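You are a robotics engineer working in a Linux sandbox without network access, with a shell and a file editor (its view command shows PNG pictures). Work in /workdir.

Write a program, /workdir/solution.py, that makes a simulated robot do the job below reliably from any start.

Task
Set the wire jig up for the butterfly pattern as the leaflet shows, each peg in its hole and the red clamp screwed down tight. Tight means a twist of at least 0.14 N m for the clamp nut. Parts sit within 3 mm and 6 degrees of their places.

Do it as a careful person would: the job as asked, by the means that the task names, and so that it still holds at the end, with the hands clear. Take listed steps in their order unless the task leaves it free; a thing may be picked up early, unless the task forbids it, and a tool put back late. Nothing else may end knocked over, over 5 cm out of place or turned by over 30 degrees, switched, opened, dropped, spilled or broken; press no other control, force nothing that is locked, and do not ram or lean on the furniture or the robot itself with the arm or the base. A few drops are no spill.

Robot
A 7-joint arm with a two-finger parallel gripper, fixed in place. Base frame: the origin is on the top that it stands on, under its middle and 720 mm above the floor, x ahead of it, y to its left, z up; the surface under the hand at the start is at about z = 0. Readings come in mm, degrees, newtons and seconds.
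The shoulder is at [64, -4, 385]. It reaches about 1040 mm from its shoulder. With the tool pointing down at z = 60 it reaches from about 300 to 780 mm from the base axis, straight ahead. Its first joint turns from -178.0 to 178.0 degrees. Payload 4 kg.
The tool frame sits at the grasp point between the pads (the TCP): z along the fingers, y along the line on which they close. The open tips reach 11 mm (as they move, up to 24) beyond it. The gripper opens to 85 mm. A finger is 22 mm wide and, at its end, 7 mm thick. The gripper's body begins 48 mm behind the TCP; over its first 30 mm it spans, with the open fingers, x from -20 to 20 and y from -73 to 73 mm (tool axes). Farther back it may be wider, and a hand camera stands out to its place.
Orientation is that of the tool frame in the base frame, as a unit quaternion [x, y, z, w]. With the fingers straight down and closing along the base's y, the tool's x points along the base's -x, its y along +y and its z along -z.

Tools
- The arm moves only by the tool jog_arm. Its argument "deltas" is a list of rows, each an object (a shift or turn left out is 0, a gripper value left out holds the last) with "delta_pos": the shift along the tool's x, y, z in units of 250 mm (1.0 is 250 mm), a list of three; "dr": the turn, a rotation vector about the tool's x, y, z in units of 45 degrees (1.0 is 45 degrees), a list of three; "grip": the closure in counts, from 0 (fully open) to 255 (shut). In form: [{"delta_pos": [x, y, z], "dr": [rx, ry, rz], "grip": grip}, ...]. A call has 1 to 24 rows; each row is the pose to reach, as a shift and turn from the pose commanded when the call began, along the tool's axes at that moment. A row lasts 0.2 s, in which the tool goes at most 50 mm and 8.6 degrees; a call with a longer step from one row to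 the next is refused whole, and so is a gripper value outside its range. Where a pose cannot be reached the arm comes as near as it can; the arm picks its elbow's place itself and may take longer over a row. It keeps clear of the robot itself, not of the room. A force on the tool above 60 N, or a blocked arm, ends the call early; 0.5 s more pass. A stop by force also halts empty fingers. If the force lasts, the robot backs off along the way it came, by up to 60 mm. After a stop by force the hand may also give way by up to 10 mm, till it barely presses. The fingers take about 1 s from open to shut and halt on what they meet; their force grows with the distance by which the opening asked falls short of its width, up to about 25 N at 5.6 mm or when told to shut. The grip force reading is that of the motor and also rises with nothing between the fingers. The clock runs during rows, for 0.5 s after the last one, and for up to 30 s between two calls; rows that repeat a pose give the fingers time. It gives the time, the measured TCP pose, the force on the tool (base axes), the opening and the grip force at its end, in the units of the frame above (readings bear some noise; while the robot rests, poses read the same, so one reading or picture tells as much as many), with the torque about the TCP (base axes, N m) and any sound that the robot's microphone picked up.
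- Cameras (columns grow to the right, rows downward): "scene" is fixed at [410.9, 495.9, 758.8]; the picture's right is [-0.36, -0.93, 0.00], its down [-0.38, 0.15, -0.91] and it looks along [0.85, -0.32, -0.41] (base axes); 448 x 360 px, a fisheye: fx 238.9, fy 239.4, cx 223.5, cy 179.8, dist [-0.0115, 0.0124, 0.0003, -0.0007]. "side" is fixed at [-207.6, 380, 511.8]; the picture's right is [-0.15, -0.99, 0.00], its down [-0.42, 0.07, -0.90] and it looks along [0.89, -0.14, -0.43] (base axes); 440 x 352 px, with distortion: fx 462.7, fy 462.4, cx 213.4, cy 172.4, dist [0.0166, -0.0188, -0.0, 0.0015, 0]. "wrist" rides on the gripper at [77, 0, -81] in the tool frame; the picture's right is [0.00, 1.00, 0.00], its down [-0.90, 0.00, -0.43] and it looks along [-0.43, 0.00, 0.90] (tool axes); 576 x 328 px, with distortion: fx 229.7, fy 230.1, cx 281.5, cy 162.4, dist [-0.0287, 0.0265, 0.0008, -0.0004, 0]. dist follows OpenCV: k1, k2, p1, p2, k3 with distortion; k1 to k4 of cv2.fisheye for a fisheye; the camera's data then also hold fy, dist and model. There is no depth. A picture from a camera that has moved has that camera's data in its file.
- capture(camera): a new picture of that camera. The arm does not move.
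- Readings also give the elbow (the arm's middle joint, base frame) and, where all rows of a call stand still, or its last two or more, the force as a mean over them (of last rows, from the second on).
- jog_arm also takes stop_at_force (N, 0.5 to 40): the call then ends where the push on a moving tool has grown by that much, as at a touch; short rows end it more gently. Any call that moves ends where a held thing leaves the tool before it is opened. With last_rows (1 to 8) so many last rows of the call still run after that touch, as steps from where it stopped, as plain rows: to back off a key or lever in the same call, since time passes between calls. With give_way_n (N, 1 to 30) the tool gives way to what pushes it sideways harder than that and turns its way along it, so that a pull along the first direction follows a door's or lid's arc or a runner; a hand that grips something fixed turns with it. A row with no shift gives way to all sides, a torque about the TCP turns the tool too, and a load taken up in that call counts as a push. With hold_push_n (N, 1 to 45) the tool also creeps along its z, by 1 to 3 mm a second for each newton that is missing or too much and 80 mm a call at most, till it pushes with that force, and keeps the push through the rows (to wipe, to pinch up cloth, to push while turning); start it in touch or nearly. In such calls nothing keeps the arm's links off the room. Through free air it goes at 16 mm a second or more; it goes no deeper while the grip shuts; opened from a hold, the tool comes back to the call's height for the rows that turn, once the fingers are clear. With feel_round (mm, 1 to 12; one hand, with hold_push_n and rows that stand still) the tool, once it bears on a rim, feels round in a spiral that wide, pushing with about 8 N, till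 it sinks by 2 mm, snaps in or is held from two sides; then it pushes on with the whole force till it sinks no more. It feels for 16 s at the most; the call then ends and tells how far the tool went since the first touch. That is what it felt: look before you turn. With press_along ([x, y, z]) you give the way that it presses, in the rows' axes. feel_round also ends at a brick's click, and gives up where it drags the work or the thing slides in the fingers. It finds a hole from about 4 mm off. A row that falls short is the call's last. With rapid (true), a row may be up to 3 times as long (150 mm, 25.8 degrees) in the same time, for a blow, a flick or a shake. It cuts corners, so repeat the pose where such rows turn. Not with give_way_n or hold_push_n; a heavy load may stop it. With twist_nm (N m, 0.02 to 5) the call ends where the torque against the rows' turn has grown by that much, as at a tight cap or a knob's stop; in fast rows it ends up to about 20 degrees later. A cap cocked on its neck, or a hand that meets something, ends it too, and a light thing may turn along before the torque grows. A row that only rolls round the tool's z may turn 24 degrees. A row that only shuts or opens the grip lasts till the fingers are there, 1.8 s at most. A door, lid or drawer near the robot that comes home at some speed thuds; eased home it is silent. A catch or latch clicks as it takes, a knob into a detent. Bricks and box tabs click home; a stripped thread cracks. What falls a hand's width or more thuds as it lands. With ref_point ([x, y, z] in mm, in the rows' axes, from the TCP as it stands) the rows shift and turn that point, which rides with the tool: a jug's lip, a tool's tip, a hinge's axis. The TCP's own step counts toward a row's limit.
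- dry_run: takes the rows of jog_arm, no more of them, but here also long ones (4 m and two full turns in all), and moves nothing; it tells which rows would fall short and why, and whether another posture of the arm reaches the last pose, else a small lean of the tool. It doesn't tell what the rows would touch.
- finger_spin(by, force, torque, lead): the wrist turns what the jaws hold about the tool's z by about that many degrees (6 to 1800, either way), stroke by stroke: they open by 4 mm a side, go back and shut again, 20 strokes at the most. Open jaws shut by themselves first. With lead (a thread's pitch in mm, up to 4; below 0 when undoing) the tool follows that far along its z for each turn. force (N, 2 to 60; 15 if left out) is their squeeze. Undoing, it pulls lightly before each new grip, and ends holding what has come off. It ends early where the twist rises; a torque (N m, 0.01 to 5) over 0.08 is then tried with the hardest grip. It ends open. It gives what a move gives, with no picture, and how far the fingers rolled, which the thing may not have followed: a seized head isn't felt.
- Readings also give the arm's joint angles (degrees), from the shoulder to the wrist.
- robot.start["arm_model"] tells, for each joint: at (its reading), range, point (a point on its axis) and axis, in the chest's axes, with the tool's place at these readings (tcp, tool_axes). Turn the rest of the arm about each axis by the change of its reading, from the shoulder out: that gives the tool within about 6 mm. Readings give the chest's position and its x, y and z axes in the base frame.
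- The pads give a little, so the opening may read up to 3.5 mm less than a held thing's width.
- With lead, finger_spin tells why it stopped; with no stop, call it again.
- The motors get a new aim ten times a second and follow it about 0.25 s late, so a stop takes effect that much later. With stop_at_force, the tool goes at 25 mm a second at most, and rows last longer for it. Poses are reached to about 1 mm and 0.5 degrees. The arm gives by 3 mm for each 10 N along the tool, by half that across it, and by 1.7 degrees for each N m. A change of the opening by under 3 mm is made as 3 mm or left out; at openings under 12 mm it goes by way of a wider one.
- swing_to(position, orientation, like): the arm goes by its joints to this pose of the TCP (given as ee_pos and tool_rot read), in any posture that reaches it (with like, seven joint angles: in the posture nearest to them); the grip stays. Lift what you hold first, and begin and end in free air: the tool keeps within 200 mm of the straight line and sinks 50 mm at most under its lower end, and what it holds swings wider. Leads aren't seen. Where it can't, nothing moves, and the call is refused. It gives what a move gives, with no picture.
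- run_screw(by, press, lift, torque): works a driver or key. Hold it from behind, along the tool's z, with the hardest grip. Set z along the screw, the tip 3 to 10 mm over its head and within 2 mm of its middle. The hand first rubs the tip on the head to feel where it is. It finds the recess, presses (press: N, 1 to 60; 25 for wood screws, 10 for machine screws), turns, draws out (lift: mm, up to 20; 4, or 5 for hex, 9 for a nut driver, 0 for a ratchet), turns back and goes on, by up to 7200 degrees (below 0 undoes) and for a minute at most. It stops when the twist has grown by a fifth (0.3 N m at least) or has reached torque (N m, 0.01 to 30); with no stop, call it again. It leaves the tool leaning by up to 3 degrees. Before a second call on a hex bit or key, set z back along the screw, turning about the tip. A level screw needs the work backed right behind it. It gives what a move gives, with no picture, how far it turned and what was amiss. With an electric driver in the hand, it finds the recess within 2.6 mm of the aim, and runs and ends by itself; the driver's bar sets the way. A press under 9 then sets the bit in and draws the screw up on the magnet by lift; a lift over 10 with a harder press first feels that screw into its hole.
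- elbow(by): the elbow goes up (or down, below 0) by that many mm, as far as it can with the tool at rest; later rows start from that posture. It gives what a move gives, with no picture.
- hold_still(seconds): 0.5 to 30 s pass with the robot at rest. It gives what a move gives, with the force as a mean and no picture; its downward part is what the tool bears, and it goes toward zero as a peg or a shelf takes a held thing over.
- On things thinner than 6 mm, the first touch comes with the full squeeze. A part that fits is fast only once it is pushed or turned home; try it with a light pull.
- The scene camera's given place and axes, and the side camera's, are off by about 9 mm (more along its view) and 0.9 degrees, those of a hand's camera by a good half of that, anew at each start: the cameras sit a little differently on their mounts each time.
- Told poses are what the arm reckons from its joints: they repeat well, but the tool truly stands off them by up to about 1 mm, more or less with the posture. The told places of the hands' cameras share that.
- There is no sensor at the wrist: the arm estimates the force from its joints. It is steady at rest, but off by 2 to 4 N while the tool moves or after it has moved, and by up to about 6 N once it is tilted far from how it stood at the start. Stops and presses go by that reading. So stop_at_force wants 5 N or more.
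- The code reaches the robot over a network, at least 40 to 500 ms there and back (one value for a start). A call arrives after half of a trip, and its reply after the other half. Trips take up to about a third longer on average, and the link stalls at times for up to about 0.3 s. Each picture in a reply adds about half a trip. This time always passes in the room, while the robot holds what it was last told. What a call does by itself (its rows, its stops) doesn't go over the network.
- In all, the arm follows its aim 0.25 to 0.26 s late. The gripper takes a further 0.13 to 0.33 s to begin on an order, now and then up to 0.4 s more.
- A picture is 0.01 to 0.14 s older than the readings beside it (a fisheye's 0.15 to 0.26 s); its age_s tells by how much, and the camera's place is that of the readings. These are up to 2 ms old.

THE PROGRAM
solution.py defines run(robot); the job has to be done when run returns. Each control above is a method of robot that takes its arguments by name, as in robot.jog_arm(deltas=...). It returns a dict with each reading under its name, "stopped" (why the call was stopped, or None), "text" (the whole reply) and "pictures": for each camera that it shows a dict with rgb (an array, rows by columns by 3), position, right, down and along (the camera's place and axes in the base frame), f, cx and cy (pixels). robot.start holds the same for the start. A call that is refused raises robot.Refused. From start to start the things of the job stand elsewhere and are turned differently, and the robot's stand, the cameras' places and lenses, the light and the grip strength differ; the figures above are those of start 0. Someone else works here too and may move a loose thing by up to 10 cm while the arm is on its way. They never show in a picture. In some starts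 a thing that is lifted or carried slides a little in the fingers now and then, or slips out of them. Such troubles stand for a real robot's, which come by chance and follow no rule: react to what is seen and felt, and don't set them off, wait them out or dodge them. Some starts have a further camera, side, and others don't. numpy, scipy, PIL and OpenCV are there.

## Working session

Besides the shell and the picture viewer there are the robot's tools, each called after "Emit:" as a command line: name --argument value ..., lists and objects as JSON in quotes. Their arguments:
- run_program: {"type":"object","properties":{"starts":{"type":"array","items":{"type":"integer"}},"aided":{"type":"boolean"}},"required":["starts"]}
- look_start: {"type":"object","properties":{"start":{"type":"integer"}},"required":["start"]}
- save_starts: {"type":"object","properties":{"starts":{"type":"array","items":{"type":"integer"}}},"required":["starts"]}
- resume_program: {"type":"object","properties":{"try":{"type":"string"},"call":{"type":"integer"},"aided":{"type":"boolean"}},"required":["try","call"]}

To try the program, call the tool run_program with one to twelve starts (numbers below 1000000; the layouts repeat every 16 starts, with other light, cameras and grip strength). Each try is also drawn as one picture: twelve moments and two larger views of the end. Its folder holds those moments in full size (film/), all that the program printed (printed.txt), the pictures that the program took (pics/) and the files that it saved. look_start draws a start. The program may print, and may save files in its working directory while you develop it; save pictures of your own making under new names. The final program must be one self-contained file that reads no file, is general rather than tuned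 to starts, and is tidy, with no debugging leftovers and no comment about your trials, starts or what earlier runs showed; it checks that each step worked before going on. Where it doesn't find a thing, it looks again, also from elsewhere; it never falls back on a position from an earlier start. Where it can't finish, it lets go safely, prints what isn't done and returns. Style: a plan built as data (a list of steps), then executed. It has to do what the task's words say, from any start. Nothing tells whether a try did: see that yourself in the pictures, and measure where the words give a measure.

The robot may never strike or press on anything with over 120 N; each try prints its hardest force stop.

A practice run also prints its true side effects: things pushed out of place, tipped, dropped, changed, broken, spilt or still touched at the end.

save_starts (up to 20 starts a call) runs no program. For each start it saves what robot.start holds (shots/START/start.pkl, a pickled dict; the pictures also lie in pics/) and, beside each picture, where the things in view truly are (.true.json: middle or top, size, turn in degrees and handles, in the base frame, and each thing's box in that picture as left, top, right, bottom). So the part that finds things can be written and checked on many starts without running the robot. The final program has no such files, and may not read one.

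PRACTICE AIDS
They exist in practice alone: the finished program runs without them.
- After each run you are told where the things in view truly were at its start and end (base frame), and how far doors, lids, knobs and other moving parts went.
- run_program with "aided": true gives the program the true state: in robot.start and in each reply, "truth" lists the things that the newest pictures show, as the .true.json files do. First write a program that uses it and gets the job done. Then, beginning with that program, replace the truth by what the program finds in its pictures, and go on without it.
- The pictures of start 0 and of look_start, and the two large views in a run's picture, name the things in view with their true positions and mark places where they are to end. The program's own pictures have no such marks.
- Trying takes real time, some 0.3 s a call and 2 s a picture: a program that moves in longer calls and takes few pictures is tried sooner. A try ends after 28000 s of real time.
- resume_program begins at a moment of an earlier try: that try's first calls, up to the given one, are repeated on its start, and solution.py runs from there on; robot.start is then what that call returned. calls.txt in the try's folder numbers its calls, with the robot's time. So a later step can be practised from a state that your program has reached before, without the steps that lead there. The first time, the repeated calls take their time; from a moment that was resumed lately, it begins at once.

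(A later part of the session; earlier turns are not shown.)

```bash
cd /workdir && cat src/c_view.py src/d_parts.py
```

```text
# ---------------------------------------------------------------------------------------------------------- pictures

def told_camera(picture):
    axes = np.column_stack([picture['right'], picture['down'], picture['along']])
    return Pose(picture['position'], Rotation.from_matrix(axes).as_matrix())


def sample(image, pixels):
    """Interpolates an image at an array of pixels."""
    xy = np.clip(pixels, 0, np.array(image.shape[1::-1]) - 1.001)
    whole = xy.astype(int)
    x, y = whole[..., 0], whole[..., 1]
    a, b = np.moveaxis(xy - whole, -1, 0)
    if image.ndim == 3:
        a, b = a[..., None], b[..., None]
    upper, lower = (image[row, x] * (1 - a) + image[row, x + 1] * a for row in (y, y + 1))
    return upper * (1 - b) + lower * b


def above(value, limit, softness):
    return np.clip(0.5 + (value - limit) / softness, 0, 1)


class View:
    """A picture of the hand camera, freed of its colour cast, with the camera's place."""

    def __init__(self, picture, fingertips, mount_error, cast):
        raw = picture['rgb'].astype(np.float32)
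        self.glare = above(raw.min(axis=2), 238, 25)
        self.rgb = raw / (cast + (1 - cast) * self.glare[..., None]).astype(np.float32)
        self.lens = np.array([[picture['f'], 0, picture['cx']], [0, picture['fy'], picture['cy']], [0, 0, 1]])
        self.dist = np.array(picture['dist'], float)
        self.told = told_camera(picture)
        self.camera = self.told.changed(mount_error)
        self.tips = np.sort(self.pixels(fingertips), axis=0)

    def pixels(self, points):
        seen = self.camera.local(points)
        x, y = np.moveaxis(np.clip(seen[..., :2] / np.maximum(seen[..., 2:], 1.0), -2, 2), -1, 0)
        k1, k2, p1, p2, k3 = self.dist
        r2 = x * x + y * y
        scale = 1 + r2 * (k1 + r2 * (k2 + r2 * k3))
        u = x * scale + 2 * p1 * x * y + p2 * (r2 + 2 * x * x)
        v = y * scale + 2 * p2 * x * y + p1 * (r2 + 2 * y * y)
        return np.stack([u, v], -1) * np.diag(self.lens)[:2] + self.lens[:2, 2]

    def on_plane(self, pixels, plane):
        """Where the rays of the pixels meet a frame's xy plane, in that frame."""
        flat = cv2.undistortPoints(np.array(pixels, float).reshape(-1, 1, 2), self.lens, self.dist)[:, 0]
        rays = np.c_[flat, np.ones(len(flat))] @ self.camera.R.T @ plane.R
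        eye = plane.local(self.camera.p)
        return eye - rays * (eye[2] / np.minimum(rays[:, 2:], -0.05))

    def shows(self, pixels, margin=2):
        return np.all((pixels >= margin) & (pixels < np.array(self.rgb.shape[1::-1]) - margin), axis=-1)

    def shows_clear(self, pixels):
        """Whether pixels lie in the picture and clear of the fingers: above them or between them."""
        (left, top), (right, _) = self.tips
        return self.shows(pixels) & ((pixels[..., 1] < top) | (pixels[..., 0] > left) & (pixels[..., 0] < right))

    def colours(self, points):
        return sample(self.rgb, self.pixels(points))

    @cached_property
    def paints(self):
        """For each colour of the kit, how well each pixel matches it, from 0 to 1."""
        r, g, b = np.moveaxis(np.log(cv2.GaussianBlur(self.rgb, (0, 0), 0.7) + 6), -1, 0)
        bright, red, blue = (r + g + b) / 3, r - g, b - g
        pale = above(-abs(blue + 0.06), -0.13, 0.08) * above(-abs(red - 0.04), -0.1, 0.04) * above(bright, 3.8, 0.4)
        creamy = np.maximum(above(cv2.blur(red / 2 - blue, (3, 3)), 0.035, 0.05), 0.15 + 0.45 * self.glare)
        around = cv2.medianBlur(np.uint8(bright * 40), 15).astype(np.float32) / 40
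        unmarked = above(cv2.erode(bright, np.ones((3, 3))) - around, -0.45, 0.3)
        return {'white': pale * creamy * unmarked,
                'blue': above(blue - red, 0.25, 0.15) * above(blue, 0.1, 0.1),
                'brass': above(-blue, 0.48, 0.12) * above(-red, -0.6, 0.1),
                'red': above(red, 0.52, 0.15) * above(blue, -0.45, 0.1),
                'felt': above(-red, 0.04, 0.04) * above(-blue, 0.08, 0.06) * above(blue, -0.36, 0.06)}

    @cached_property
    def edges(self):
        """For each pixel, the doubled angle of the gradient, as a vector that is 1 long on the ridge of a clear edge."""
        red, green, blue = np.moveaxis(cv2.GaussianBlur(self.rgb, (0, 0), 0.8), -1, 0)
        grey = (red + green + blue) / 3
        channels = np.dstack([grey, 1.5 * (red - green), 1.5 * (blue - green)])
        gx, gy = (cv2.Sobel(channels, cv2.CV_32F, *order, scale=1 / 8) for order in ((1, 0), (0, 1)))
        xx, yy, xy = (gx * gx).sum(2), (gy * gy).sum(2), (gx * gy).sum(2)
        peak = cv2.dilate(xx + yy, np.ones((5, 5))) + (0.015 * cv2.blur(grey, (7, 7)) + 0.7) ** 2
        return np.dstack([(xx - yy) / peak, 2 * xy / peak])

    @cached_property
    def spots(self):
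        """The middles of small dark spots on a pale, colourless ground."""
        smooth = cv2.GaussianBlur(self.rgb, (0, 0), 0.6)
        grey = smooth.max(axis=2)
        ground = cv2.morphologyEx(grey, cv2.MORPH_CLOSE, cv2.getStructuringElement(cv2.MORPH_ELLIPSE, (25, 25)))
        depth = 1 - grey / np.maximum(ground, 1)
        dark = (depth > np.maximum(0.2, 0.55 * cv2.dilate(depth, np.ones((9, 9))))) & (ground > 35)
        _, labels, boxes, _ = cv2.connectedComponentsWithStats(dark.astype(np.uint8))
        spots = []
        for label, (x, y, w, h, area) in enumerate(boxes[1:], 1):
            roundish = 3 <= area <= 330 and 0.4 < w / h < 2.5 and area > 0.5 * w * h
            if not roundish or not self.shows(np.array([[x, y], [x + w, y + h]]), 3).all():
                continue
            window = np.s_[y - 3:y + h + 3, x - 3:x + w + 3]
            inside = cv2.dilate((labels[window] == label).astype(np.uint8), np.ones((3, 3))) > 0
            around = np.median(smooth[window][~inside], axis=0)
            weight = np.clip(0.9 - grey[window] / max(around.max(), 1), 0, 0.6) * inside
            if around.min() > 0.75 * around.max() and around.max() > 35 and weight.any():
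                rows, columns = np.indices(weight.shape)
                spots.append([x - 3 + np.average(columns, weights=weight), y - 3 + np.average(rows, weights=weight)])
        return np.reshape(spots, (-1, 2))


def paint_seen(views, paint, points, blur=1):
    """The best match of a colour at the points in any of the views."""
    best = np.zeros(points.shape[:-1])
    for view in views:
        pixels = view.pixels(points)
        best = np.maximum(best, sample(cv2.blur(view.paints[paint], (blur, blur)), pixels) * view.shows_clear(pixels))
    return best


# --------------------------------------------------------------------------------------------------------- the plate

def hole_places(cells):
    return np.c_[(cells - (np.array(GRID) - 1) / 2) * PITCH, np.zeros(len(cells))]


def fit_holes(view, plate):
    """Fits an endless grid of holes, starting from a guess. Gives the frame and the cells of the holes, or None."""
    if len(view.spots) < 10:
        return None
    for slack in (4.0, 2.0, 1.0):
        seen = view.on_plane(view.spots, plate)
        cells = np.round(seen[:, :2] / PITCH + (np.array(GRID) - 1) / 2)
        places = hole_places(cells)
        good = (apart(seen, places) < slack) & (np.abs(places).max(axis=1) < 200)
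        if good.sum() < 10 or np.ptp(cells[good], axis=0).min() < 2:
            return None
        fit = least_squares(lambda x: (view.pixels(plate.changed(x).place(places[good])) - view.spots[good]).ravel(),
                            np.zeros(6), loss='cauchy', f_scale=0.5 * slack)
        plate = plate.changed(fit.x)
    if plate.R[2, 2] < 0.997 or np.median(np.abs(fit.fun)) > 0.25:
        return None
    return plate, cells[good].astype(int)


def on_grid(cells, shift=(0, 0)):
    return np.all((cells >= shift) & (cells < np.add(shift, GRID)), axis=1)


def follow_plate(view, plate):
    """The plate's frame as this view shows it, if it is still about where it was, else None."""
    fit = fit_holes(view, plate)
    if fit and np.sum(~on_grid(fit[1])) <= 2 and np.linalg.norm(fit[0].p - plate.p) < 4:
        return fit[0]
    return None


def whole_grid(view, guess):
    """Fits the grid and shifts it by whole holes onto the plate, if the view leaves no doubt where that is."""
    fit = fit_holes(view, guess)
    if not fit:
        return None
    plate, cells = fit
    shifts = list(product(range(-9, 10), repeat=2))
    counts = np.array([on_grid(cells, shift).sum() for shift in shifts])
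    second, best = np.argsort(counts)[-2:]
    if counts[best] < max(22, counts[second] + 2):
        return None
    return Pose(plate.place(np.r_[shifts[best], 0] * PITCH), plate.R)


def stud_side_ahead(view, plate):
    """The plate has a wide margin on the stud's side; as far out on the other side there is felt."""
    strip = flat_grid(90, 4, 4).reshape(-1, 3)
    ahead, behind = (np.median(view.colours(plate.place(strip + [0, y, 0])), axis=0) for y in (88, -88))
    return behind[1] / behind.mean() - ahead[1] / ahead.mean() > 0.035 and ahead.sum() > behind.sum()


def find_plate(view, height):
    """The plate's frame from a view of all of it, given its rough height, or None."""
    if len(view.spots) < 22:
        return None
    flat = view.on_plane(view.spots, Pose(height * UP, np.eye(3)))[:, :2]
    spots = flat @ [1, 1j]

    def fitting(origin, stride, span):
        cells = (spots - origin) / stride
        return (abs(cells - np.round(cells)) < 0.17) & (abs(cells) < span), np.round(cells)

    pairs = [(spots[i], spots[j] - spots[i]) for i, j in cKDTree(flat).query_pairs(1.25 * PITCH)]
    pairs = [pair for pair in pairs if abs(pair[1]) > 0.75 * PITCH]
    for origin, stride in sorted(pairs, key=lambda pair: -fitting(*pair, 3.3)[0].sum())[:8]:
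        for span in (3.3, 6, 10):
            good, cells = fitting(origin, stride, span)
            stride, origin = np.linalg.lstsq(np.c_[cells[good], np.ones(good.sum())], spots[good], rcond=None)[0]
        hole = view.camera.p + (np.array([origin.real, origin.imag, height]) - view.camera.p) * PITCH / abs(stride)
        for quarter in range(4):
            R = turn((np.angle(stride, deg=True) + 90 * quarter) * UP)
            plate = whole_grid(view, Pose(hole - R @ hole_places(np.array([GRID]) // 2)[0], R))
            if plate and stud_side_ahead(view, plate):
                return plate
    return None


def calibrate(sightings):
    """From (view, plate) seen from several sides: the error of the camera's told mount, the plate, the misfit."""
    first = sightings[0][1]

    def misfit(x):
        offsets = [first.changed(x[6:]).inverse().times(view.told.changed(x[:6])).times(view.camera.inverse()).times(plate)
                   for view, plate in sightings]
        return np.concatenate([np.r_[offset.p, 2 * turn_of(offset.R)] for offset in offsets] + [0.002 * x[:6]])

    fit = least_squares(misfit, np.zeros(12))
    return fit.x[:6], first.changed(fit.x[6:]), np.abs(fit.fun).max()


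def colour_cast(sightings):
    """The camera's colour cast, from the bare metal between the holes."""
    between = [[x, y, 0] for x in (-70, -50, -10, 10, 50, 70) for y in (-40, -20, 20, 40)]
    colours = np.concatenate([view.colours(plate.place(between)) for view, plate in sightings])
    colours = colours[colours.max(axis=1) <= max(235, np.percentile(colours.max(axis=1), 15))]
    return np.median(colours / colours.mean(axis=1, keepdims=True), axis=0)


def find_board(views, plate):
    """The frame of the felt, turned like the plate, and half its size."""
    cells = flat_grid(420, 300, 4) + FELT * UP
    felt = np.uint8(paint_seen(views, 'felt', plate.place(cells), 3) > 0.5)
    felt[np.all(np.abs(cells[..., :2] - PLATE_MIDDLE) < np.add(PLATE_HALF, 20), axis=-1)] = 1
    _, labels = cv2.connectedComponents(cv2.morphologyEx(felt, cv2.MORPH_OPEN, np.ones((3, 3))))
    points = cells[labels == labels[labels.shape[0] // 2, labels.shape[1] // 2]]
    R = turn(wrapped(cv2.minAreaRect(np.float32(points[:, :2]))[2], 90) * UP)
    low, high = (points @ R).min(axis=0), (points @ R).max(axis=0)
    return plate.times(Pose(R @ (low + high) / 2, R)), (high - low)[:2] / 2 + 4


# --------------------------------------------------------------------------------------------------------- the parts
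# Outlines are worked out for N poses at once, from the eye's place in the part's frame. Each piece of one is: points
# (N, K, 3), the stretch of edge that each point stands for (N, K, 3), and whether the eye sees it (N, K).

def ring(middle, radius, angles):
    out = np.stack([np.cos(angles), np.sin(angles), 0 * angles], -1)
    return middle[:, None] + radius * out, np.cross(UP, out) * radius * np.diff(angles[:, :2])[:, None]


def cylinder_outline(eye, radius, height):
    facing = np.arctan2(eye[:, 1:2], eye[:, :1])
    flank = np.arccos(radius / np.maximum(np.hypot(eye[:, :1], eye[:, 1:2]), radius))
    cap = np.copysign(height / 2, eye[:, 2:]) * UP
    around = np.linspace(-np.pi, np.pi, 18, endpoint=False)
    yield *ring(cap, radius, facing + around), (np.abs(eye[:, 2:]) > height / 2) | (np.abs(around) < flank)
    yield *ring(-cap, radius, facing + flank * np.linspace(-0.87, 0.87, 8)), np.repeat(flank > 0, 8, axis=1)
    sides = ring(0 * cap, radius, facing + flank * [-1, 1])[0]
    lines = np.concatenate([sides + z * height * UP for z in (-0.375, -0.125, 0.125, 0.375)], axis=1)
    yield lines, np.broadcast_to(height / 4 * UP, lines.shape), np.repeat(flank > 0, 8, axis=1)


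def box_outline(eye, size):
    for axis, signs in product(range(3), product((1, -1), repeat=2)):
        count = max(2, round(size[axis] / 8))
        stretch = np.eye(3)[axis] * size[axis] / count
        middle = np.insert(signs, axis, 0) * size / 2
        line = np.broadcast_to(middle + np.outer(np.arange(count) - (count - 1) / 2, stretch), (len(eye), count, 3))
        seen = np.any((eye - middle) * middle > 0, axis=1, keepdims=True)
        yield line, np.broadcast_to(stretch, line.shape), np.repeat(seen, count, axis=1)


def body_outline(kind, eye):
    if kind.round:
        yield from cylinder_outline(eye, kind.width / 2, kind.height)
    else:
        yield from box_outline(eye, np.array([kind.length, kind.width, kind.height]))
    face = np.copysign(kind.height / 2, eye[:, 2:]) * UP
    angles = np.tile(np.linspace(0, 2 * np.pi, 8, endpoint=False), (len(eye), 1))
    for x, radius in kind.bores:
        yield *ring(face + x * AHEAD, radius, angles), np.repeat(np.abs(eye[:, 2:]) > kind.height, 8, axis=1)


def shank_outline(kind, eye):
    middle = -(kind.height + kind.shank) / 2 * UP
    for points, stretches, seen in cylinder_outline(eye - middle, SHANK_RADIUS, kind.shank):
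        points = points + middle
        rays = eye[:, None] - points
        at_head = points + rays * (-kind.height / 2 - points[..., 2:]) / np.maximum(rays[..., 2:], 1e-6)
        yield points, stretches, seen & (apart(at_head, 0) > kind.width / 2)


def traced(view, kind, places, axes, outline):
    """An outline in the picture at each pose: its pixels, how well edges run along it there, and its lengths."""
    eye = np.einsum('nji,nj->ni', axes, view.camera.p - places)
    points, stretches, seen = (np.concatenate(pieces, axis=1) for pieces in zip(*outline(kind, eye)))
    pixels, onward = (view.pixels(local @ axes.transpose(0, 2, 1) + places[:, None])
                      for local in (points, points + stretches / 10))
    dx, dy = np.moveaxis(onward - pixels, -1, 0) * 10
    length = np.hypot(dx, dy) + 1e-9
    edge = sample(view.edges, pixels)
    return pixels, (edge[..., 0] * (dy * dy - dx * dx) - edge[..., 1] * 2 * dx * dy) / length ** 2, length * seen


def paint_match(view, kind, pixels):
    """The share of the part's colour within an outline, and just outside it."""
    angles = np.radians(np.arange(0, 360, 30))
    ways = np.c_[np.cos(angles), np.sin(angles)]
    rim = np.take_along_axis(pixels, np.argmax(pixels @ ways.T, axis=1)[..., None], axis=1)
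    inner = np.concatenate([rim - 2.5 * ways, (rim + rim.mean(axis=1, keepdims=True)) / 2], axis=1)
    return (sample(view.paints[kind.paint], points).mean(axis=1) for points in (inner, rim + 2.5 * ways))


def likeness(views, kind, places, axes):
    """How well the part matches the views at each of the poses, from 0 to about 0.9."""
    total, count = np.zeros(len(places)), np.zeros(len(places))
    for view in views:
        shown = np.flatnonzero(view.shows_clear(view.pixels(places)))
        for first in range(0, len(shown), 3000):
            batch = shown[first:first + 3000]
            pixels, match, length = traced(view, kind, places[batch], axes[batch], body_outline)
            clear = length * view.shows_clear(pixels)
            edges = (match * clear).sum(1) / np.maximum(clear.sum(1), 1)
            inside, outside = paint_match(view, kind, pixels)
            weight = above(clear.sum(1) / length.sum(1), 0.8, 0.4)
            total[batch] += weight * (0.7 * edges * np.minimum(0.4 + inside, 1) + 0.3 * (inside - outside))
            count[batch] += weight
    return total / np.maximum(count, 1)


def shank_likeness(views, kind, pose):
    matched = shown = 0
    for view in views:
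        pixels, match, length = traced(view, kind, pose.p[None], pose.R[None], shank_outline)
        clear = length * view.shows_clear(pixels)
        matched, shown = matched + (match * clear).sum(), shown + clear.sum()
    return matched / (shown + 20)


@dataclass
class Find:
    kind: Kind
    pose: Pose
    score: float = 0.0

    @property
    def flat(self):
        """Whether its axis stands upright, either way up."""
        return abs(self.pose.R[2, 2]) > 0.9

    @property
    def drop(self):
        """How far its body reaches below its middle."""
        kind, upward = self.kind, np.abs(self.pose.R[2])
        if kind.round:
            return (upward[2] * kind.height + np.hypot(*upward[:2]) * kind.width) / 2
        return upward @ [kind.length, kind.width, kind.height] / 2

    @property
    def credible(self):
        return self.score > (0.27 if self.kind.paint == 'white' else 0.4)


def refined(views, find, free_height=False, free_tilt=False):
    """Climbs from a find to the best match near it."""
    kind, pose = find.kind, find.pose
    shifts = [AHEAD, LEFT, UP] if free_height else [AHEAD, LEFT]
    turns = [] if kind.round and find.flat else [UP, unit(np.cross(UP, pose.R[:, 2]))] if free_tilt else [UP]
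    moves = [np.r_[v, 0, 0, 0] for v in shifts] + [np.r_[0, 0, 0, v] * 90 / max(kind.length, kind.height) for v in turns]
    steps = np.array(list(product((0, 1, -1), repeat=len(moves)))) @ np.array(moves)
    size = 1.6 if free_height else 0.8
    for _ in range(40):
        places, axes = pose.p + size * steps[:, :3], turn(size * steps[:, 3:]) @ pose.R
        scores = likeness(views, kind, places, axes)
        best = np.argmax(scores)
        if scores[best] > scores[0] + 1e-4:
            pose = Pose(places[best], axes[best])
        elif size > 0.15:
            size /= 2
        else:
            break
    return Find(kind, pose, scores[best])


def spot(views, kind, cells, orientations, most):
    """The best matches for a part with its middle at one of the cells, best first."""
    places = np.repeat(cells, len(orientations), axis=0)
    axes = np.tile(orientations, (len(cells), 1, 1))
    scores = likeness(views, kind, places, axes)
    finds = []
    while len(finds) < most and scores.max(initial=0) > 0.15:
        best = np.argmax(scores)
        finds.append(Find(kind, Pose(places[best], axes[best]), scores[best]))
        scores[apart(places, places[best]) < 0.8 * kind.width] = 0
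    return finds


def spot_near(views, kind, pose, radius, free_height=False):
    """The best match for a part that stands about as expected."""
    finds = spot(views, kind, pose.p + flat_grid(radius, radius, 1.5).reshape(-1, 3), pose.R[None], 1)
    return refined(views, finds[0], free_height) if finds else Find(kind, pose)


def resting_ways(kind):
    """The ways in which a part can rest, each as the height of its middle and its possible orientations."""
    headings = turn(np.outer(np.arange(0, 180, 15 if kind.round else 10), UP))
    return [(kind.height / 2, np.eye(3)[None] if kind.round else headings), (kind.width / 2, headings @ turn(90 * AHEAD))]


def distinct(finds):
    """The finds, best first, without those that overlap a better one."""
    kept = []
    for find in sorted(finds, key=lambda f: -f.score):
        if all(apart(find.pose.p, other.pose.p) > 0.45 * (find.kind.width + other.kind.width) + 2
               for other in kept if other.kind.paint == find.kind.paint):
            kept.append(find)
    return kept
```

```bash
cd /workdir && cat src/e_plan.py src/z_dev.py
```

```text
# ---------------------------------------------------------------------------------------------------- planning grips

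LEAFLET_HEIGHT, LEAFLET_SLOPE = 280.0, 2.5


class Relief:
    """How high things stand on and around the board. The leaflet leans back from the edge opposite the stud."""
    CELL = 2.0

    def __init__(self, board, half, plate, views, parts):
        self.board = board
        self.cells = flat_grid(*half + 220, self.CELL)
        points = board.place(self.cells)
        self.inset = np.min(half - np.abs(self.cells[..., :2]), axis=-1)
        felt = cv2.morphologyEx(np.uint8(paint_seen(views, 'felt', points) > 0.4), cv2.MORPH_CLOSE, np.ones((4, 4)))
        height = np.select([self.inset < -8, (felt > 0) | (self.inset < 6)], [TABLE, FELT], RACK)
        on_plate = plate.local(points)
        height[np.all(np.abs(on_plate[..., :2] - PLATE_MIDDLE) < np.add(PLATE_HALF, 1), axis=-1)] = 0
        height[(np.abs(on_plate[..., 0]) < 20) & (np.abs(on_plate[..., 1] - STUD[1]) < 4)] = STUD_TOP / 3
        height[apart(on_plate[..., :2], STUD) < 5] = STUD_TOP
        behind = -half[1] - self.cells[..., 1]
        self.leaflet = plate.p[2] + np.clip(TABLE + LEAFLET_SLOPE * behind, TABLE, TABLE + LEAFLET_HEIGHT)
        self.height = np.maximum(plate.p[2] + height, self.leaflet)
        for part in parts:
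            radius = part.kind.length / 2 if part.flat else np.hypot(part.kind.length, part.kind.height) / 2
            covered = apart(points, part.pose.p) < radius + 1.5
            self.height[covered] = np.maximum(self.height[covered], part.pose.p[2] + part.drop)

    def index(self, points):
        index = np.round((self.board.local(points) - self.cells[0, 0])[..., :2] / self.CELL).astype(int)
        return tuple(np.clip(index, 0, np.array(self.height.shape) - 1).T)

    def intrusion(self, points):
        """How deep the deepest of the points lies in something."""
        return max(0.0, np.max(self.height[self.index(points)] - points[:, 2]))

    def free_spots(self, count):
        """Places on bare felt with room for a part, those far from the leaflet and near the middle first."""
        bare = (self.height < self.board.p[2] + 1) & (self.inset > 0)
        room = cv2.distanceTransform(np.uint8(bare), cv2.DIST_L2, 5) * self.CELL
        worth = 6 * np.minimum(room, 24) + self.cells[..., 1] / 4 - np.abs(self.cells[..., 0]) / 6
        worth[room < 17] = -np.inf
        spots = []
        while len(spots) < count and worth.max() > -np.inf:
            cell = self.cells.reshape(-1, 3)[np.argmax(worth)]
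            spots.append(self.board.place(cell))
            worth[apart(self.cells, cell) < 60] = -np.inf
        return spots


@dataclass
class Grasp:
    hand: Pose
    held: Pose          # the part's pose in the hand's frame
    lean: float
    span: float         # the part's size between the fingers
    opening: float
    cost: float


def grip_lines(find):
    """The level lines along which the fingers can close on a part, each as (heading, span, middle, points that the
    pads should cover, cost), with the middle and the points in the part's frame."""
    kind, R = find.kind, find.pose.R
    spread = np.linspace(-0.45, 0.45, 10)[:, None]
    along_axis, origin = spread * kind.height * UP, np.zeros(3)
    if not kind.round:
        across = [(heading(R[:, 1]), kind.width, origin, along_axis, 0)] if find.flat else []
        return across + [(heading(R[:, 0]), kind.length, origin, along_axis, 40)]
    if find.flat:
        return [(angle, kind.width, origin, along_axis, 0) for angle in range(0, 180, 15)]
    lines = [(heading(R[:, 2]) + 90, kind.width, origin, along_axis, 0)]
    if kind.shank and abs(R[2, 2]) < 0.1:
        lines.append((heading(R[:, 2]), kind.height + kind.shank, -kind.shank / 2 * UP, spread * 5 * R[2], 40))
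    return lines


class Planner:
    """Chooses how to take a part and how to hold the hand when putting it down."""

    def __init__(self, arm, relief, failed):
        self.arm, self.relief, self.failed = arm, relief, failed

    def stance_cost(self, hand, points):
        if not self.arm.at_ease(hand):
            return np.inf
        twist = wrapped(heading(hand.R[:, 1]) + 90 - self.arm.bearing(hand.p))
        return 0.15 * abs(twist) + 30 * self.relief.intrusion(hand.place(points))

    def grasps(self, find, leans):
        """The possible grasps of a part, cheapest first."""
        grasps = []
        slides = (0,) if find.flat else (0, 3, -3, 6, -6, 9, -9)
        for line, span, middle, contact, line_cost in grip_lines(find):
            tip = finger_reach(span)
            for gap in (14,) if find.flat else (12, 7):
                points = hand_points(span + gap)
                for facing, lean, slide in product((line + 90, line - 90), leans, slides):
                    R = hand_axes(facing, lean)
                    hand = Pose(find.pose.place(middle) + slide * hand_axes(facing)[:, 0] - (tip - 7) * R[:, 2], R)
                    corner = hand.place([[x, 0, tip] for x in (FINGER_HALF, -FINGER_HALF)])[:, 2].min()
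                    hand = hand.raised(max(0, find.pose.p[2] - find.drop + (2.5 if find.flat else 1.3) - corner))
                    held = hand.inverse().times(find.pose)
                    x, _, z = held.place(contact).T
                    hold = np.mean((np.abs(x) < FINGER_HALF) & (z < tip))
                    if hold < 0.35:
                        continue
                    repeats = sum(np.linalg.norm(hand.p - other.p) < 4 and np.trace(hand.R.T @ other.R) > 2.95
                                  for other in self.failed)
                    cost = (self.stance_cost(hand, points) + line_cost + 0.7 * abs(lean) + 60 * max(0, 0.7 - hold)
                            + 2 * (14 - gap) + 60 * repeats)
                    if cost < 400:
                        grasps.append(Grasp(hand, held, lean, span, span + gap, cost))
        return sorted(grasps, key=lambda grasp: grasp.cost)

    def cheapest(self, grasps, puts_for):
        """The best (cost, grasp, hand's pose for putting down), or None."""
        best = None
        for grasp in grasps:
            if best and grasp.cost >= best[0]:
                break
            points = hand_points(grasp.span + 10)
            for middle, facing, lean in puts_for(grasp):
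                R = hand_axes(facing, lean)
                put = Pose(middle - R @ grasp.held.p, R)
                cost = grasp.cost + self.stance_cost(put, points) + 0.3 * abs(lean)
                if cost < (best[0] if best else 500):
                    best = cost, grasp, put
        return best

    def to_seat(self, find, seat):
        """A way to take a part straight to its seat, turning it upright about the line of the grip."""
        def puts_for(grasp):
            axis = grasp.held.R[:, 2]
            if abs(axis[1]) > 0.5:
                return
            lean = heading([-axis[2], axis[0]])
            lean = lean if find.kind.shank else wrapped(lean, 180)
            first = heading(seat.R[:, 0]) + (0 if grasp.span == find.kind.width else 90)
            if abs(lean) <= 60:
                yield from ((seat.p, first + by, lean) for by in range(0, 360, 15 if find.kind.round else 180))

        leans = range(-26, 27, 2) if find.flat else [*range(-40, 61, 5)]
        return self.cheapest(self.grasps(find, leans), puts_for)

    def to_felt(self, find, seat):
        """A way to lay a part down on bare felt so that it can go to its seat from there."""
        kind = find.kind
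        lying = bool(kind.shank) or not find.flat
        grasps = self.grasps(find, range(-40, 61, 5))[:150]
        best = None
        for place, direction in product(self.relief.free_spots(3), range(-90, 270, 45)):
            R = turn((direction + 90) * UP) @ turn(90 * AHEAD) if lying else turn(direction * UP)
            there = Find(kind, Pose(place, R))
            there.pose = there.pose.raised(there.drop)
            mark = 2 if lying else 0

            def puts_for(grasp):
                for lean in (grasp.lean, *(heading([-grasp.held.R[2, 2], grasp.held.R[0, 2]]) + np.array([90, -90]))):
                    turned = hand_axes(0, wrapped(lean)) @ grasp.held.R
                    if abs(wrapped(lean)) <= 60 and abs(abs(turned[2, 2]) - abs(R[2, 2])) < 0.05:
                        yield there.pose.p + UP, heading(R[:, mark]) - heading(turned[:, mark]), wrapped(lean)

            first = self.cheapest(grasps, puts_for)
            second = first and (not best or first[0] < best[0]) and self.to_seat(there, seat)
            if second and (not best or first[0] + second[0] < best[0]):
                best = first[0] + second[0], *first[1:]
        return best




# ---- development wrapper (not part of the final program)
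import pickle as _pk, time as _tm, traceback as _tb, builtins as _bi
_log = open('log.txt', 'w'); _state = {'n': 0, 'clock': 0, 'depth': 0, 'truth': []}
def _w(*a): _log.write('  ' * _state['depth'] + ' '.join(str(x) for x in a) + '\n'); _log.flush()
def print(*a):
    _w('##', *a)
    if not str(a[0]).startswith('Done'): _bi.print(f"[{_state['clock']:.0f}s c{_state['n']}]", *a)
def _f(x):
    if isinstance(x, Find): return f"<{x.kind.name} {np.round(x.pose.p,1).tolist()} ax{np.round(x.pose.R[:,2],2).tolist()} s{x.score:.2f}>"
    if isinstance(x, Pose): return f"P{np.round(x.p,1).tolist()}h{heading(x.R[:,0]):.1f}"
    if isinstance(x, Grasp): return f"G({_f(x.hand)} lean{x.lean} span{x.span} open{x.opening} held{np.round(x.held.p,1).tolist()} c{x.cost:.0f})"
    if isinstance(x, View): return f"V{getattr(x,'n','')}"
    if isinstance(x, Kind): return x.name
    if isinstance(x, Step): return str(x)
    if isinstance(x, (list, tuple)): return '[' + ', '.join(_f(y) for y in x) + ']'
    if isinstance(x, np.ndarray): return str(np.round(x, 2).tolist()) if x.size < 8 else 'arr'
    if isinstance(x, (float, np.floating)): return f'{x:.2f}'
    return str(x) if isinstance(x, (int, str, bool, np.bool_, type(None))) else ''
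def _trace(owner, name):
    fn = owner[name] if isinstance(owner, dict) else getattr(owner, name)
    def g(*a, **k):
        _w(f"> {name} t{_state['clock']:.0f} c{_state['n']}", *[_f(x) for x in a]); _state['depth'] += 1; t = _tm.process_time()
        try: r = fn(*a, **k)
        finally: _state['depth'] -= 1
        _w(f'< {name} ({_tm.process_time()-t:.1f})', _f(r)); return r
    owner.__setitem__(name, g) if isinstance(owner, dict) else setattr(owner, name, g)
for _n in 'fit tighten search examine next_part take aim insert lower check sits spin survey find_plate_again set_down track_plate settled'.split(): _trace(Job, _n)
for _n in 'to_seat to_felt'.split(): _trace(Planner, _n)
for _n in 'spot_near calibrate find_board shank_likeness'.split(): _trace(globals(), _n)
_trace(Arm, 'feel_for_hole')
_view = Job.view
def _view2(self):
    v = _view(self); v.n = _state['n']
    _pk.dump({'pictures': _state['shot']['pictures'], 'truth': _state['shot'].get('truth', []), 'state': {k: x for k, x in self.arm.reading.items() if k != 'pictures'}, 'cal': (self.mount_error, self.cast),
              'plate': self.plate and (self.plate.p, self.plate.R), 'board': self.board and (self.board[0].p, self.board[0].R, self.board[1]), 'done': [PLAN.index(s) for s in self.done]}, open(f'v{v.n:03d}.pkl', 'wb'))
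    return v
Job.view = _view2
class _Proxy:
    def __init__(s, r): s._r = r; s.start = r.start; s.Refused = r.Refused
    def __getattr__(s, name):
        def g(**k):
            r = getattr(s._r, name)(**k); _state['n'] += 1
            if name == 'capture': _state['shot'] = r; _w(f". c{_state['n']} capture"); return r
            _state['clock'] = r.get('clock', 0)
            extra = {x: r[x] for x in r if 'sound' in x or 'heard' in x or 'rolled' in x or 'touch' in x}
            _w(f". c{_state['n']} t{_state['clock']} {name} {len(k.get('deltas', []))} {[x for x in k if x != 'deltas']} {r['ee_pos']} F{r['ft_force']} w{r['grip_width']} g{r['gripper_force']} j{np.round(r['joint angles']).astype(int).tolist()}", (r['stopped'] or '')[:70], extra or '')
            st = r['stopped'] or ''
            if st and not any(x in st for x in ('as was asked', 'it sank', 'rose to')): _bi.print(f"[{_state['clock']:.0f}s c{_state['n']}] STOP {st[:80]}")
            if 'feel_round' in k: _state['felt'] = _state.get('felt', 0) + 1
            return r
        return g
_run = run
def run(robot):
    try: _run(_Proxy(robot))
    finally: _bi.print('felt', _state.get('felt', 0))
```

```bash
cd /workdir && cat src/f_job.py
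```

```text
# ----------------------------------------------------------------------------------------------------------- the job

SEARCH_HEIGHT = 340.0
SEARCH_PLACES = [(480, 180), (400, 180), (570, 180), (480, 330), (480, 30), (380, 330), (380, 30)]
CALIBRATION_LOOKS = [(0, 10, 250), (80, 0, 210), (0, -18, 240), (-80, 0, 210), (-80, 22, 230), (60, 18, 230)]
HEADROOM = 33.0         # what moves sideways stays this far above the plate
TOUCH = 7.0             # N


class Job:
    def __init__(self, robot):
        self.robot, self.arm = robot, Arm(robot)
        self.mount_error, self.cast = np.zeros(6), np.ones(3)
        self.plate = self.board = self.relief = None
        self.overview = []
        self.loose = []         # parts seen and not yet fitted, in the order in which to take them
        self.done = []          # steps
        self.failed = []        # poses of the hand at grasps that came to nothing
        self.load = None        # (kind, grasp) while a part is in the hand

    # moving and looking

    def body_points(self, opening):
        """Points on the hand and on what it holds, in the tool frame."""
        points = hand_points(opening)
        if self.load:
            kind, grasp = self.load
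            corners = product((-kind.length / 2, kind.length / 2), (-kind.width / 2, kind.width / 2),
                              (-kind.height / 2 - kind.shank, kind.height / 2))
            points = np.r_[points, grasp.held.place(np.array(list(corners)) * [0.7, 0.7, 1])]
        return points

    def lift_needed(self, poses, opening):
        """By how much the poses have to be raised to pass over everything on the board and over the leaflet."""
        body = self.body_points(opening)
        points = np.concatenate([pose.place(body) for pose in poses])
        top = self.plate.p[2] + HEADROOM
        if self.relief:
            top = np.maximum(top, self.relief.leaflet[self.relief.index(points)])
        return max(0.0, np.max(top - points[:, 2]))

    def over(self, pose, opening):
        return pose.raised(self.lift_needed([pose], opening))

    def travel(self, goal, opening=None):
        """Goes to a pose in free air, rising first if need be. Gives the reason if the robot stopped short."""
        arm = self.arm
        widest = max(arm.opening, opening or 0)
        start = self.over(arm.pose, arm.opening)
        if start.p[2] > arm.pose.p[2] + 3:
            stopped = arm.move(start)
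            if stopped:
                return stopped
        lift = self.lift_needed(arm.path(arm.pose, goal), widest)
        stops = [arm.pose.raised(lift), goal.raised(lift), goal] if lift > 4 else [goal]
        stopped = arm.move(*stops, opening=opening, settle=2)
        if stopped and not self.load:
            arm.raise_elbow()
            stopped = arm.move(goal.raised(lift), goal, opening=opening, settle=2)
        return stopped

    def view(self):
        picture = self.arm.picture()
        gap = self.arm.opening
        tips = self.arm.pose.place([[FINGER_HALF, side * gap / 2, finger_reach(gap)] for side in (1, -1)])
        return View(picture, tips, self.mount_error, self.cast)

    def look(self, point, twist=0, lean=0, distance=190):
        """A view of a point with the camera `twist` from straight outward, from as near the wish as is possible."""
        camera = self.arm.mount.changed(self.mount_error)
        sight = camera.place(distance * unit(np.array([0, -0.12, 1])))
        opening = None if self.load else 85
        options = product(range(-120, 121, 15), range(-30, 41, 5), (0, 40, 80))
        for by, tilt, back in sorted(options, key=lambda o: abs(o[0] - twist) + 2 * abs(o[1] - lean) + o[2]):
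            R = hand_axes(self.arm.bearing(point) + by, tilt)
            hand = Pose(point - R @ (sight + back * camera.R[:, 2]), R)
            if self.arm.at_ease(hand) and not self.lift_needed([hand], opening or self.arm.opening):
                self.travel(hand, opening)
                break
        return self.view()

    def look_round(self, point, distance=190):
        return [self.look(point, twist, -5, distance) for twist in (-75, 75, 0)]

    # the plate and the board

    def search_plate(self):
        """Looks over the bench from above until the whole plate shows."""
        arm = self.arm
        arm.move(arm.pose.raised(max(0, SEARCH_HEIGHT - arm.pose.p[2])))
        for twist, place in product((0, 50), SEARCH_PLACES):
            arm.move(Pose([*place, SEARCH_HEIGHT], hand_axes(twist, 10)), opening=None if self.load else 85, settle=2)
            arm.raise_elbow()
            plate = find_plate(self.view(), self.plate.p[2] if self.plate else -TABLE)
            if plate:
                self.plate = plate.levelled(self.plate.p[2] if self.plate else plate.p[2])
                return
        raise Stuck('the plate was not found')

    def calibrate(self):
        for _ in range(3):
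            self.search_plate()
            sightings = []
            for twist, lean, distance in CALIBRATION_LOOKS:
                square_on = wrapped(heading(self.plate.R[:, 0]) - self.arm.bearing(self.plate.p), 90)
                view = self.look(self.plate.p, twist + square_on, lean, distance)
                plate = find_plate(view, self.plate.p[2])
                if plate:
                    sightings.append((view, plate))
                    self.plate = plate.levelled(plate.p[2])
            if len(sightings) >= 4:
                mount_error, plate, misfit = calibrate(sightings)
                if misfit < 1.8:
                    self.mount_error, self.cast = mount_error, colour_cast(sightings)
                    self.plate = plate.levelled(plate.p[2])
                    return
        raise Stuck('the camera could not be calibrated on the plate')

    def track_plate(self, view):
        """Updates the plate's place from a view. Gives its frame as seen there, or None if the view does not tell."""
        seen = follow_plate(view, self.plate) or find_plate(view, self.plate.p[2])
        if seen:
            self.plate = seen.levelled(self.plate.p[2])
        return seen

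    def find_plate_again(self):
        for twist, distance in ((0, 260), (60, 300)):
            if self.track_plate(self.look(self.plate.p, twist, 10, distance)):
                return
        self.search_plate()
        self.track_plate(self.look(self.plate.p, 0, 10, 260))

    def seat(self, step):
        return Pose(self.plate.place(step.seat), self.plate.R)

    def fitted(self):
        return [Find(step.kind, self.seat(step)) for step in self.done]

    def planner(self, find, views=()):
        others = [part for part in self.loose if part.credible and apart(part.pose.p, find.pose.p) > 15]
        self.relief = Relief(*self.board, self.plate, [*self.overview, *views], others + self.fitted())
        return Planner(self.arm, self.relief, self.failed)

    # finding parts

    def racked(self, find):
        """Whether a find is a peg that stands in a rack."""
        local = self.plate.local(find.pose.p)
        return bool(find.kind.shank and find.pose.R[2, 2] > 0.9 and abs(local[2] - find.drop - RACK) < 3.5
                    and np.any(np.abs(local[:2] - PLATE_MIDDLE) > PLATE_HALF))

    def search(self, views, kinds, around, radius):
        """The parts of these kinds that the views show near a point, but for those that are fitted."""
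        board, half = self.board
        cells = Pose([*around[:2], self.plate.p[2]], board.R).place(flat_grid(radius, min(radius, 280), 2).reshape(-1, 3))
        cells = cells[board.local(cells)[:, 1] > -half[1] - 25]
        off_plate = np.max(np.abs(self.plate.local(cells)[:, :2] - PLATE_MIDDLE) - PLATE_HALF, axis=1)
        off_board = np.max(np.abs(board.local(cells)[:, :2]) - half, axis=1)
        beside_plate = (off_plate > 0) & (off_board < 8)
        finds = []
        for kind in kinds:
            floors = {0: off_plate < 4, RACK: beside_plate, FELT: beside_plate, TABLE: off_board > 0,
                      REST: beside_plate & (not kind.shank)}
            for (floor, where), (rise, orientations) in product(floors.items(), resting_ways(kind)):
                places = cells[where] + (floor + rise) * UP
                for part in self.fitted():
                    if part.kind.paint == kind.paint:
                        places = places[apart(places, part.pose.p) > 0.45 * (part.kind.width + kind.width)]
                places = places[paint_seen(views, kind.paint, places, 7) > 0.3]
                finds += [refined(views, find) for find in spot(views, kind, places, orientations, 7) if find.score > 0.2]
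        for find in finds:
            find.score += 0.06 * self.racked(find)
        return [find for find in distinct(finds) if find.credible]

    def wanted(self, kind):
        return sum(step.action == 'fit' and step.kind == kind and step not in self.done for step in PLAN)

    def survey(self, twist=0):
        """Looks over the whole board and lists the parts that are still to be fitted, strays first."""
        self.find_plate_again()
        middle = self.board[0].levelled(self.plate.p[2]) if self.board else self.plate
        self.overview = [self.look(middle.place([x, 0, 0]), twist, 10, 280) for x in (-200, 0, 200)]
        self.board = self.board or find_board(self.overview, self.plate)
        kinds = [kind for kind in KINDS if self.wanted(kind)]
        finds = self.search(self.overview, kinds, self.board[0].p, self.board[1][0] + 100)
        self.loose = []
        for kind in kinds:
            same = [find for find in finds if find.kind == kind]
            likely, spare = same[:self.wanted(kind)], same[self.wanted(kind):][:2]
            self.loose += sorted(likely, key=lambda f: (self.racked(f), -self.plate.local(f.pose.p)[0]))
            self.loose += [Find(kind, find.pose) for find in spare]
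        self.relief = Relief(*self.board, self.plate, self.overview, [])

    def settled(self, views, find):
        """Works out a find's height, its tilt and the end that its shank is at, from close views."""
        kind = find.kind
        find = refined(views, find, free_height=True)
        if not find.flat:
            tilted = refined(views, find, free_height=True, free_tilt=True)
            if abs(tilted.pose.R[2, 2]) > 0.17 and tilted.score > find.score + 0.03:
                find = tilted
            else:
                floor = self.plate.local(find.pose.p)[2] - find.drop
                on_plate = np.all(np.abs(self.plate.local(find.pose.p)[:2] - PLATE_MIDDLE) < PLATE_HALF)
                slip = min(np.subtract([0] if on_plate else [RACK, FELT, TABLE], floor), key=abs)
                if abs(slip) < 2.5:
                    find = refined(views, Find(kind, find.pose.raised(slip)))
        if kind.shank:
            as_is, reverse = (shank_likeness(views, kind, pose) for pose in (find.pose, find.pose.flipped()))
            if reverse > (0.17 if find.flat else as_is):
                find.pose = find.pose.flipped()
        return find

    def examine(self, kind, point):
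        """Looks closely round a point. Gives the likeliest part of a kind there (or None), and the views."""
        for _ in range(2):
            views = self.look_round(point)
            self.track_plate(views[-1])
            rivals = [other for other in KINDS if other.paint == kind.paint and self.wanted(other)]
            finds = [find for find in self.search(views, rivals, point, 130) if find.kind == kind]
            if not finds:
                return None, views
            find = max(finds, key=lambda f: f.score - apart(f.pose.p, point) / 1000 - 0.4 * self.racked(f))
            if apart(find.pose.p, point) < 60 or self.racked(find):
                break
            point = find.pose.p
        if not self.racked(find):
            find = self.settled(views, find)
        return find, views

    def next_part(self, kind, attempt):
        """The next part of a kind to take (or None), and close views of it if it is not in a rack."""
        if not any(find.kind == kind for find in self.loose):
            self.survey(twist=(0, 45, -45)[attempt % 3])
        hint = next((find for find in self.loose if find.kind == kind), None)
        if not hint:
            return None, []
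        find, views = (hint, []) if self.racked(hint) else self.examine(kind, hint.pose.p)
        taken = [hint] + [other for other in self.loose if find and apart(other.pose.p, find.pose.p) < 12]
        self.loose = [other for other in self.loose if not any(other is part for part in taken)]
        if not find or self.racked(find) and not hint.credible:
            self.loose = [other for other in self.loose if other.kind != kind and not find or find and other]
        return find, views

    def note_missing(self, kind, point):
        """Makes the next search for a part of this kind begin at a point."""
        self.loose.insert(0, Find(kind, Pose([*point[:2], self.plate.p[2]], turn(90 * AHEAD))))

    # handling parts

    def holding(self):
        return -3.8 < self.arm.opening - self.load[1].span < 2

    def let_go(self, gap=10):
        """Opens the fingers and rises from what they held."""
        arm, span = self.arm, self.load[1].span if self.load else self.arm.opening
        self.load = None
        arm.grip(min(span + gap, 85))
        arm.move(self.over(arm.pose.raised(25), arm.opening))

    def lower(self, goal, beyond=0.0):
        """Comes down on a pose from above till it touches something. Gives how far above the pose it stopped."""
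        arm = self.arm
        arm.move(Pose([*goal.p[:2], arm.pose.p[2]], goal.R), goal.raised(-beyond),
                 stride=4, settle=1, stop_at_force=TOUCH)
        return arm.measured.p[2] - goal.p[2]

    def take(self, find, grasp):
        """Takes a part and lifts it clear. Tells whether it is in the hand."""
        arm, kind = self.arm, find.kind
        hover = self.over(grasp.hand.raised(45), grasp.opening)
        if self.travel(hover, grasp.opening):
            return False
        if abs(grasp.lean) < 30:
            find = spot_near([self.view()], kind, find.pose, 10 if self.racked(find) else 3)
            if not find.credible or self.racked(find) and find.score < 0.5:
                return False
        hand = find.pose.times(grasp.held.inverse())
        if self.lower(hand) > 3 or apart(arm.measured.p, hand.p) > 2.5:
            return False
        if arm.reading['stopped']:
            arm.move(arm.pose.raised(0.8), settle=1)
        arm.grip(0)
        self.load = kind, grasp
        grasp.held = Pose([*hand.p[:2], arm.pose.p[2]], hand.R).inverse().times(find.pose)
        if not self.holding():
            return False
        stopped = arm.move(arm.pose.raised(16), stride=8) or arm.move(self.over(arm.pose, grasp.span))
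        return not stopped and self.holding()

    def aim(self, step, held, axes):
        """Brings the hand over a seat. Gives the hand's pose with the part seated, from a fresh view, or None."""
        turned = self.plate.R.T @ axes
        for attempt in range(3):
            R = self.plate.R @ turned
            goal = Pose(self.seat(step).p - R @ held, R)
            if self.travel(self.over(goal.raised(40), self.arm.opening)) or self.load and not self.holding():
                return None
            seen = self.track_plate(self.view())
            if seen or attempt:
                R = self.plate.R @ turned
                fresh = Pose((seen or self.plate).place(step.seat) - R @ held, R)
                if apart(fresh.p, goal.p) < 8:
                    return fresh
            else:
                self.find_plate_again()
        return None

    def insert(self, step, put):
        """Sets the held part into its seat, feeling for it if it does not go in at once."""
        arm, (kind, grasp) = self.arm, self.load
        for radius in (4, 5, 7):
            goal = self.aim(step, grasp.held.p, put.R)
            if not goal:
                return
            short = first = self.lower(goal, beyond=4)
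            caught = False
            for _ in range(2):
                if short < kind.engaged or not self.holding():
                    return
                before, caught = short, arm.feel_for_hole(radius) or caught
                short = arm.pose.p[2] - goal.p[2]
                if short > before - 2:
                    break
            if caught or short < max(kind.engaged, first - 3.5) or not self.holding():
                return

    def set_down(self):
        """Lowers whatever is still in the hand until it rests, and lets go."""
        if self.load and self.holding():
            self.lower(self.arm.pose.raised(self.plate.p[2] + TABLE - self.arm.pose.p[2]))
        self.let_go()

    def sits(self, step, views, free_height):
        """Whether the views show a step's part in its seat."""
        seat = self.seat(step)
        find = spot_near(views, step.kind, seat, 4.5, free_height)
        askew = 0 if step.kind.round else wrapped(heading(find.pose.R[:, 0]) - heading(seat.R[:, 0]), 180)
        high = find.pose.p[2] - seat.p[2]
        upside_down = free_height and step.kind.shank and shank_likeness(views, step.kind, find.pose.flipped()) > 0.17
        return find.credible and apart(find.pose.p, seat.p) < 2 and abs(high) < 2.3 and abs(askew) < 4 and not upside_down

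    def check(self, step, closely=False):
        """Looks whether a step's part is in its seat: with one view if that settles it, else from three sides."""
        if not closely:
            view = self.look(self.seat(step).p, 0, -15, 175)
            if self.track_plate(view) and self.sits(step, [view], False):
                return True
        for _ in range(2):
            views = self.look_round(self.seat(step).p)
            if [view for view in views if self.track_plate(view)]:
                return self.sits(step, views, True)
            self.find_plate_again()
        return False

    # the actions of the plan

    def fit(self, step):
        arm, kind = self.arm, step.kind
        for attempt in range(10):
            arm.raise_elbow()
            find, views = self.next_part(kind, attempt)
            if not find:
                continue
            planner, seat = self.planner(find, views), self.seat(step)
            direct = planner.to_seat(find, seat)
            way = direct if direct and direct[0] < 130 else planner.to_felt(find, seat) or direct
            if direct and direct[0] <= way[0]:
                way = direct
            if not way:
                print(f'No way to grip the {kind.name} where it lies.')
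                continue
            _, grasp, put = way
            if not self.take(find, grasp):
                print(f'The {kind.name} did not come up in the hand.')
                self.failed.append(grasp.hand)
                self.set_down()
            elif way is direct:
                self.insert(step, put)
                if apart(arm.pose.p, self.seat(step).p) > 35 or arm.pose.p[2] > put.p[2] + 25:
                    print(f'The {kind.name} did not reach its place.')
                    self.set_down()
                else:
                    self.let_go()
                    if self.check(step, closely=not find.flat):
                        return
                    print(f'The {kind.name} does not sit in its place.')
            else:
                print(f'Laying the {kind.name} on the felt for a better grip.')
                self.travel(self.over(put, grasp.span))
                self.set_down()
            self.note_missing(kind, arm.pose.place(grasp.held.p))
        raise Stuck(f'the {kind.name} could not be fitted')

    def spin(self, by, torque):
        """Screws the nut on. Gives how far the fingers rolled, and whether the twist rose to the torque."""
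        reading = self.robot.finger_spin(by=by, force=15, torque=torque, lead=THREAD)
        self.arm.adopt(reading)
        return reading.get('fingers rolled', by), 'rose to the torque' in (reading['stopped'] or '')

    def tighten(self, step):
        arm, kind = self.arm, step.kind
        started = PLAN[PLAN.index(step) - 1]
        gap = started.seat[2] - step.seat[2]
        for _ in range(4):
            arm.grip(kind.width + 12)
            depth = finger_reach(kind.width) - kind.height / 2 + 3
            stances = (hand_axes(arm.bearing(self.seat(step).p) + by) for by in (0, 30, -30))
            goal = self.aim(step, depth * UP, next(stances))
            if goal and abs(self.lower(goal.raised(gap))) < 3:
                left, tight = 360 * (gap + 2) / THREAD, False
                while left > 20 and not tight:
                    rolled, rose = self.spin(min(left, 1080), TIGHT)
                    left -= max(abs(rolled), 20)
                    if rose:
                        self.spin(30, SNUG)
                        tight = self.spin(30, TIGHT)[1]
                arm.regain_aim()
                self.let_go(gap=3)
                if tight and self.check(step, closely=True):
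                    return
            print('The nut is not down tight yet.')
            nut = spot_near(self.look_round(self.seat(step).p), kind, self.seat(step).raised(gap / 2), 6, True)
            gap = float(np.clip(nut.pose.p[2] - self.seat(step).p[2], 0, started.seat[2] - step.seat[2]))
            if not nut.credible or apart(nut.pose.p, self.seat(step).p) > 3:
                self.done.remove(started)
                self.note_missing(kind, self.seat(step).p)
                self.carry_out(started)
                gap = started.seat[2] - step.seat[2]
        raise Stuck('the nut could not be screwed down tight')

    def carry_out(self, step):
        getattr(self, step.action)(step)
        self.done.append(step)
        print(f'Done: {step}.')

    def inspect(self):
        """Looks over the finished jig, and fits again any peg that has left its hole."""
        views = self.look_round(self.plate.p, 230)
        self.track_plate(views[-1])
        for step in PLAN:
            if step.kind.shank and not self.sits(step, views, True) and not self.check(step):
                self.done.remove(step)
                self.note_missing(step.kind, self.seat(step).p)
                self.carry_out(step)

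    def withdraw(self):
        if self.load:
            self.set_down()
        if self.plate:
            self.arm.move(self.over(self.arm.pose.raised(40), self.arm.opening))


def run(robot):
    job = Job(robot)
    try:
        job.calibrate()
        job.survey()
        for step in PLAN:
            job.carry_out(step)
        job.inspect()
    except (Stuck, robot.Refused) as trouble:
        print(f'Stopping: {trouble}')
    job.withdraw()
    left = [str(step) for step in PLAN if step not in job.done]
    print('Not done: ' + '; '.join(left) if left else 'The butterfly pattern is set up and the clamp is tight.')
```

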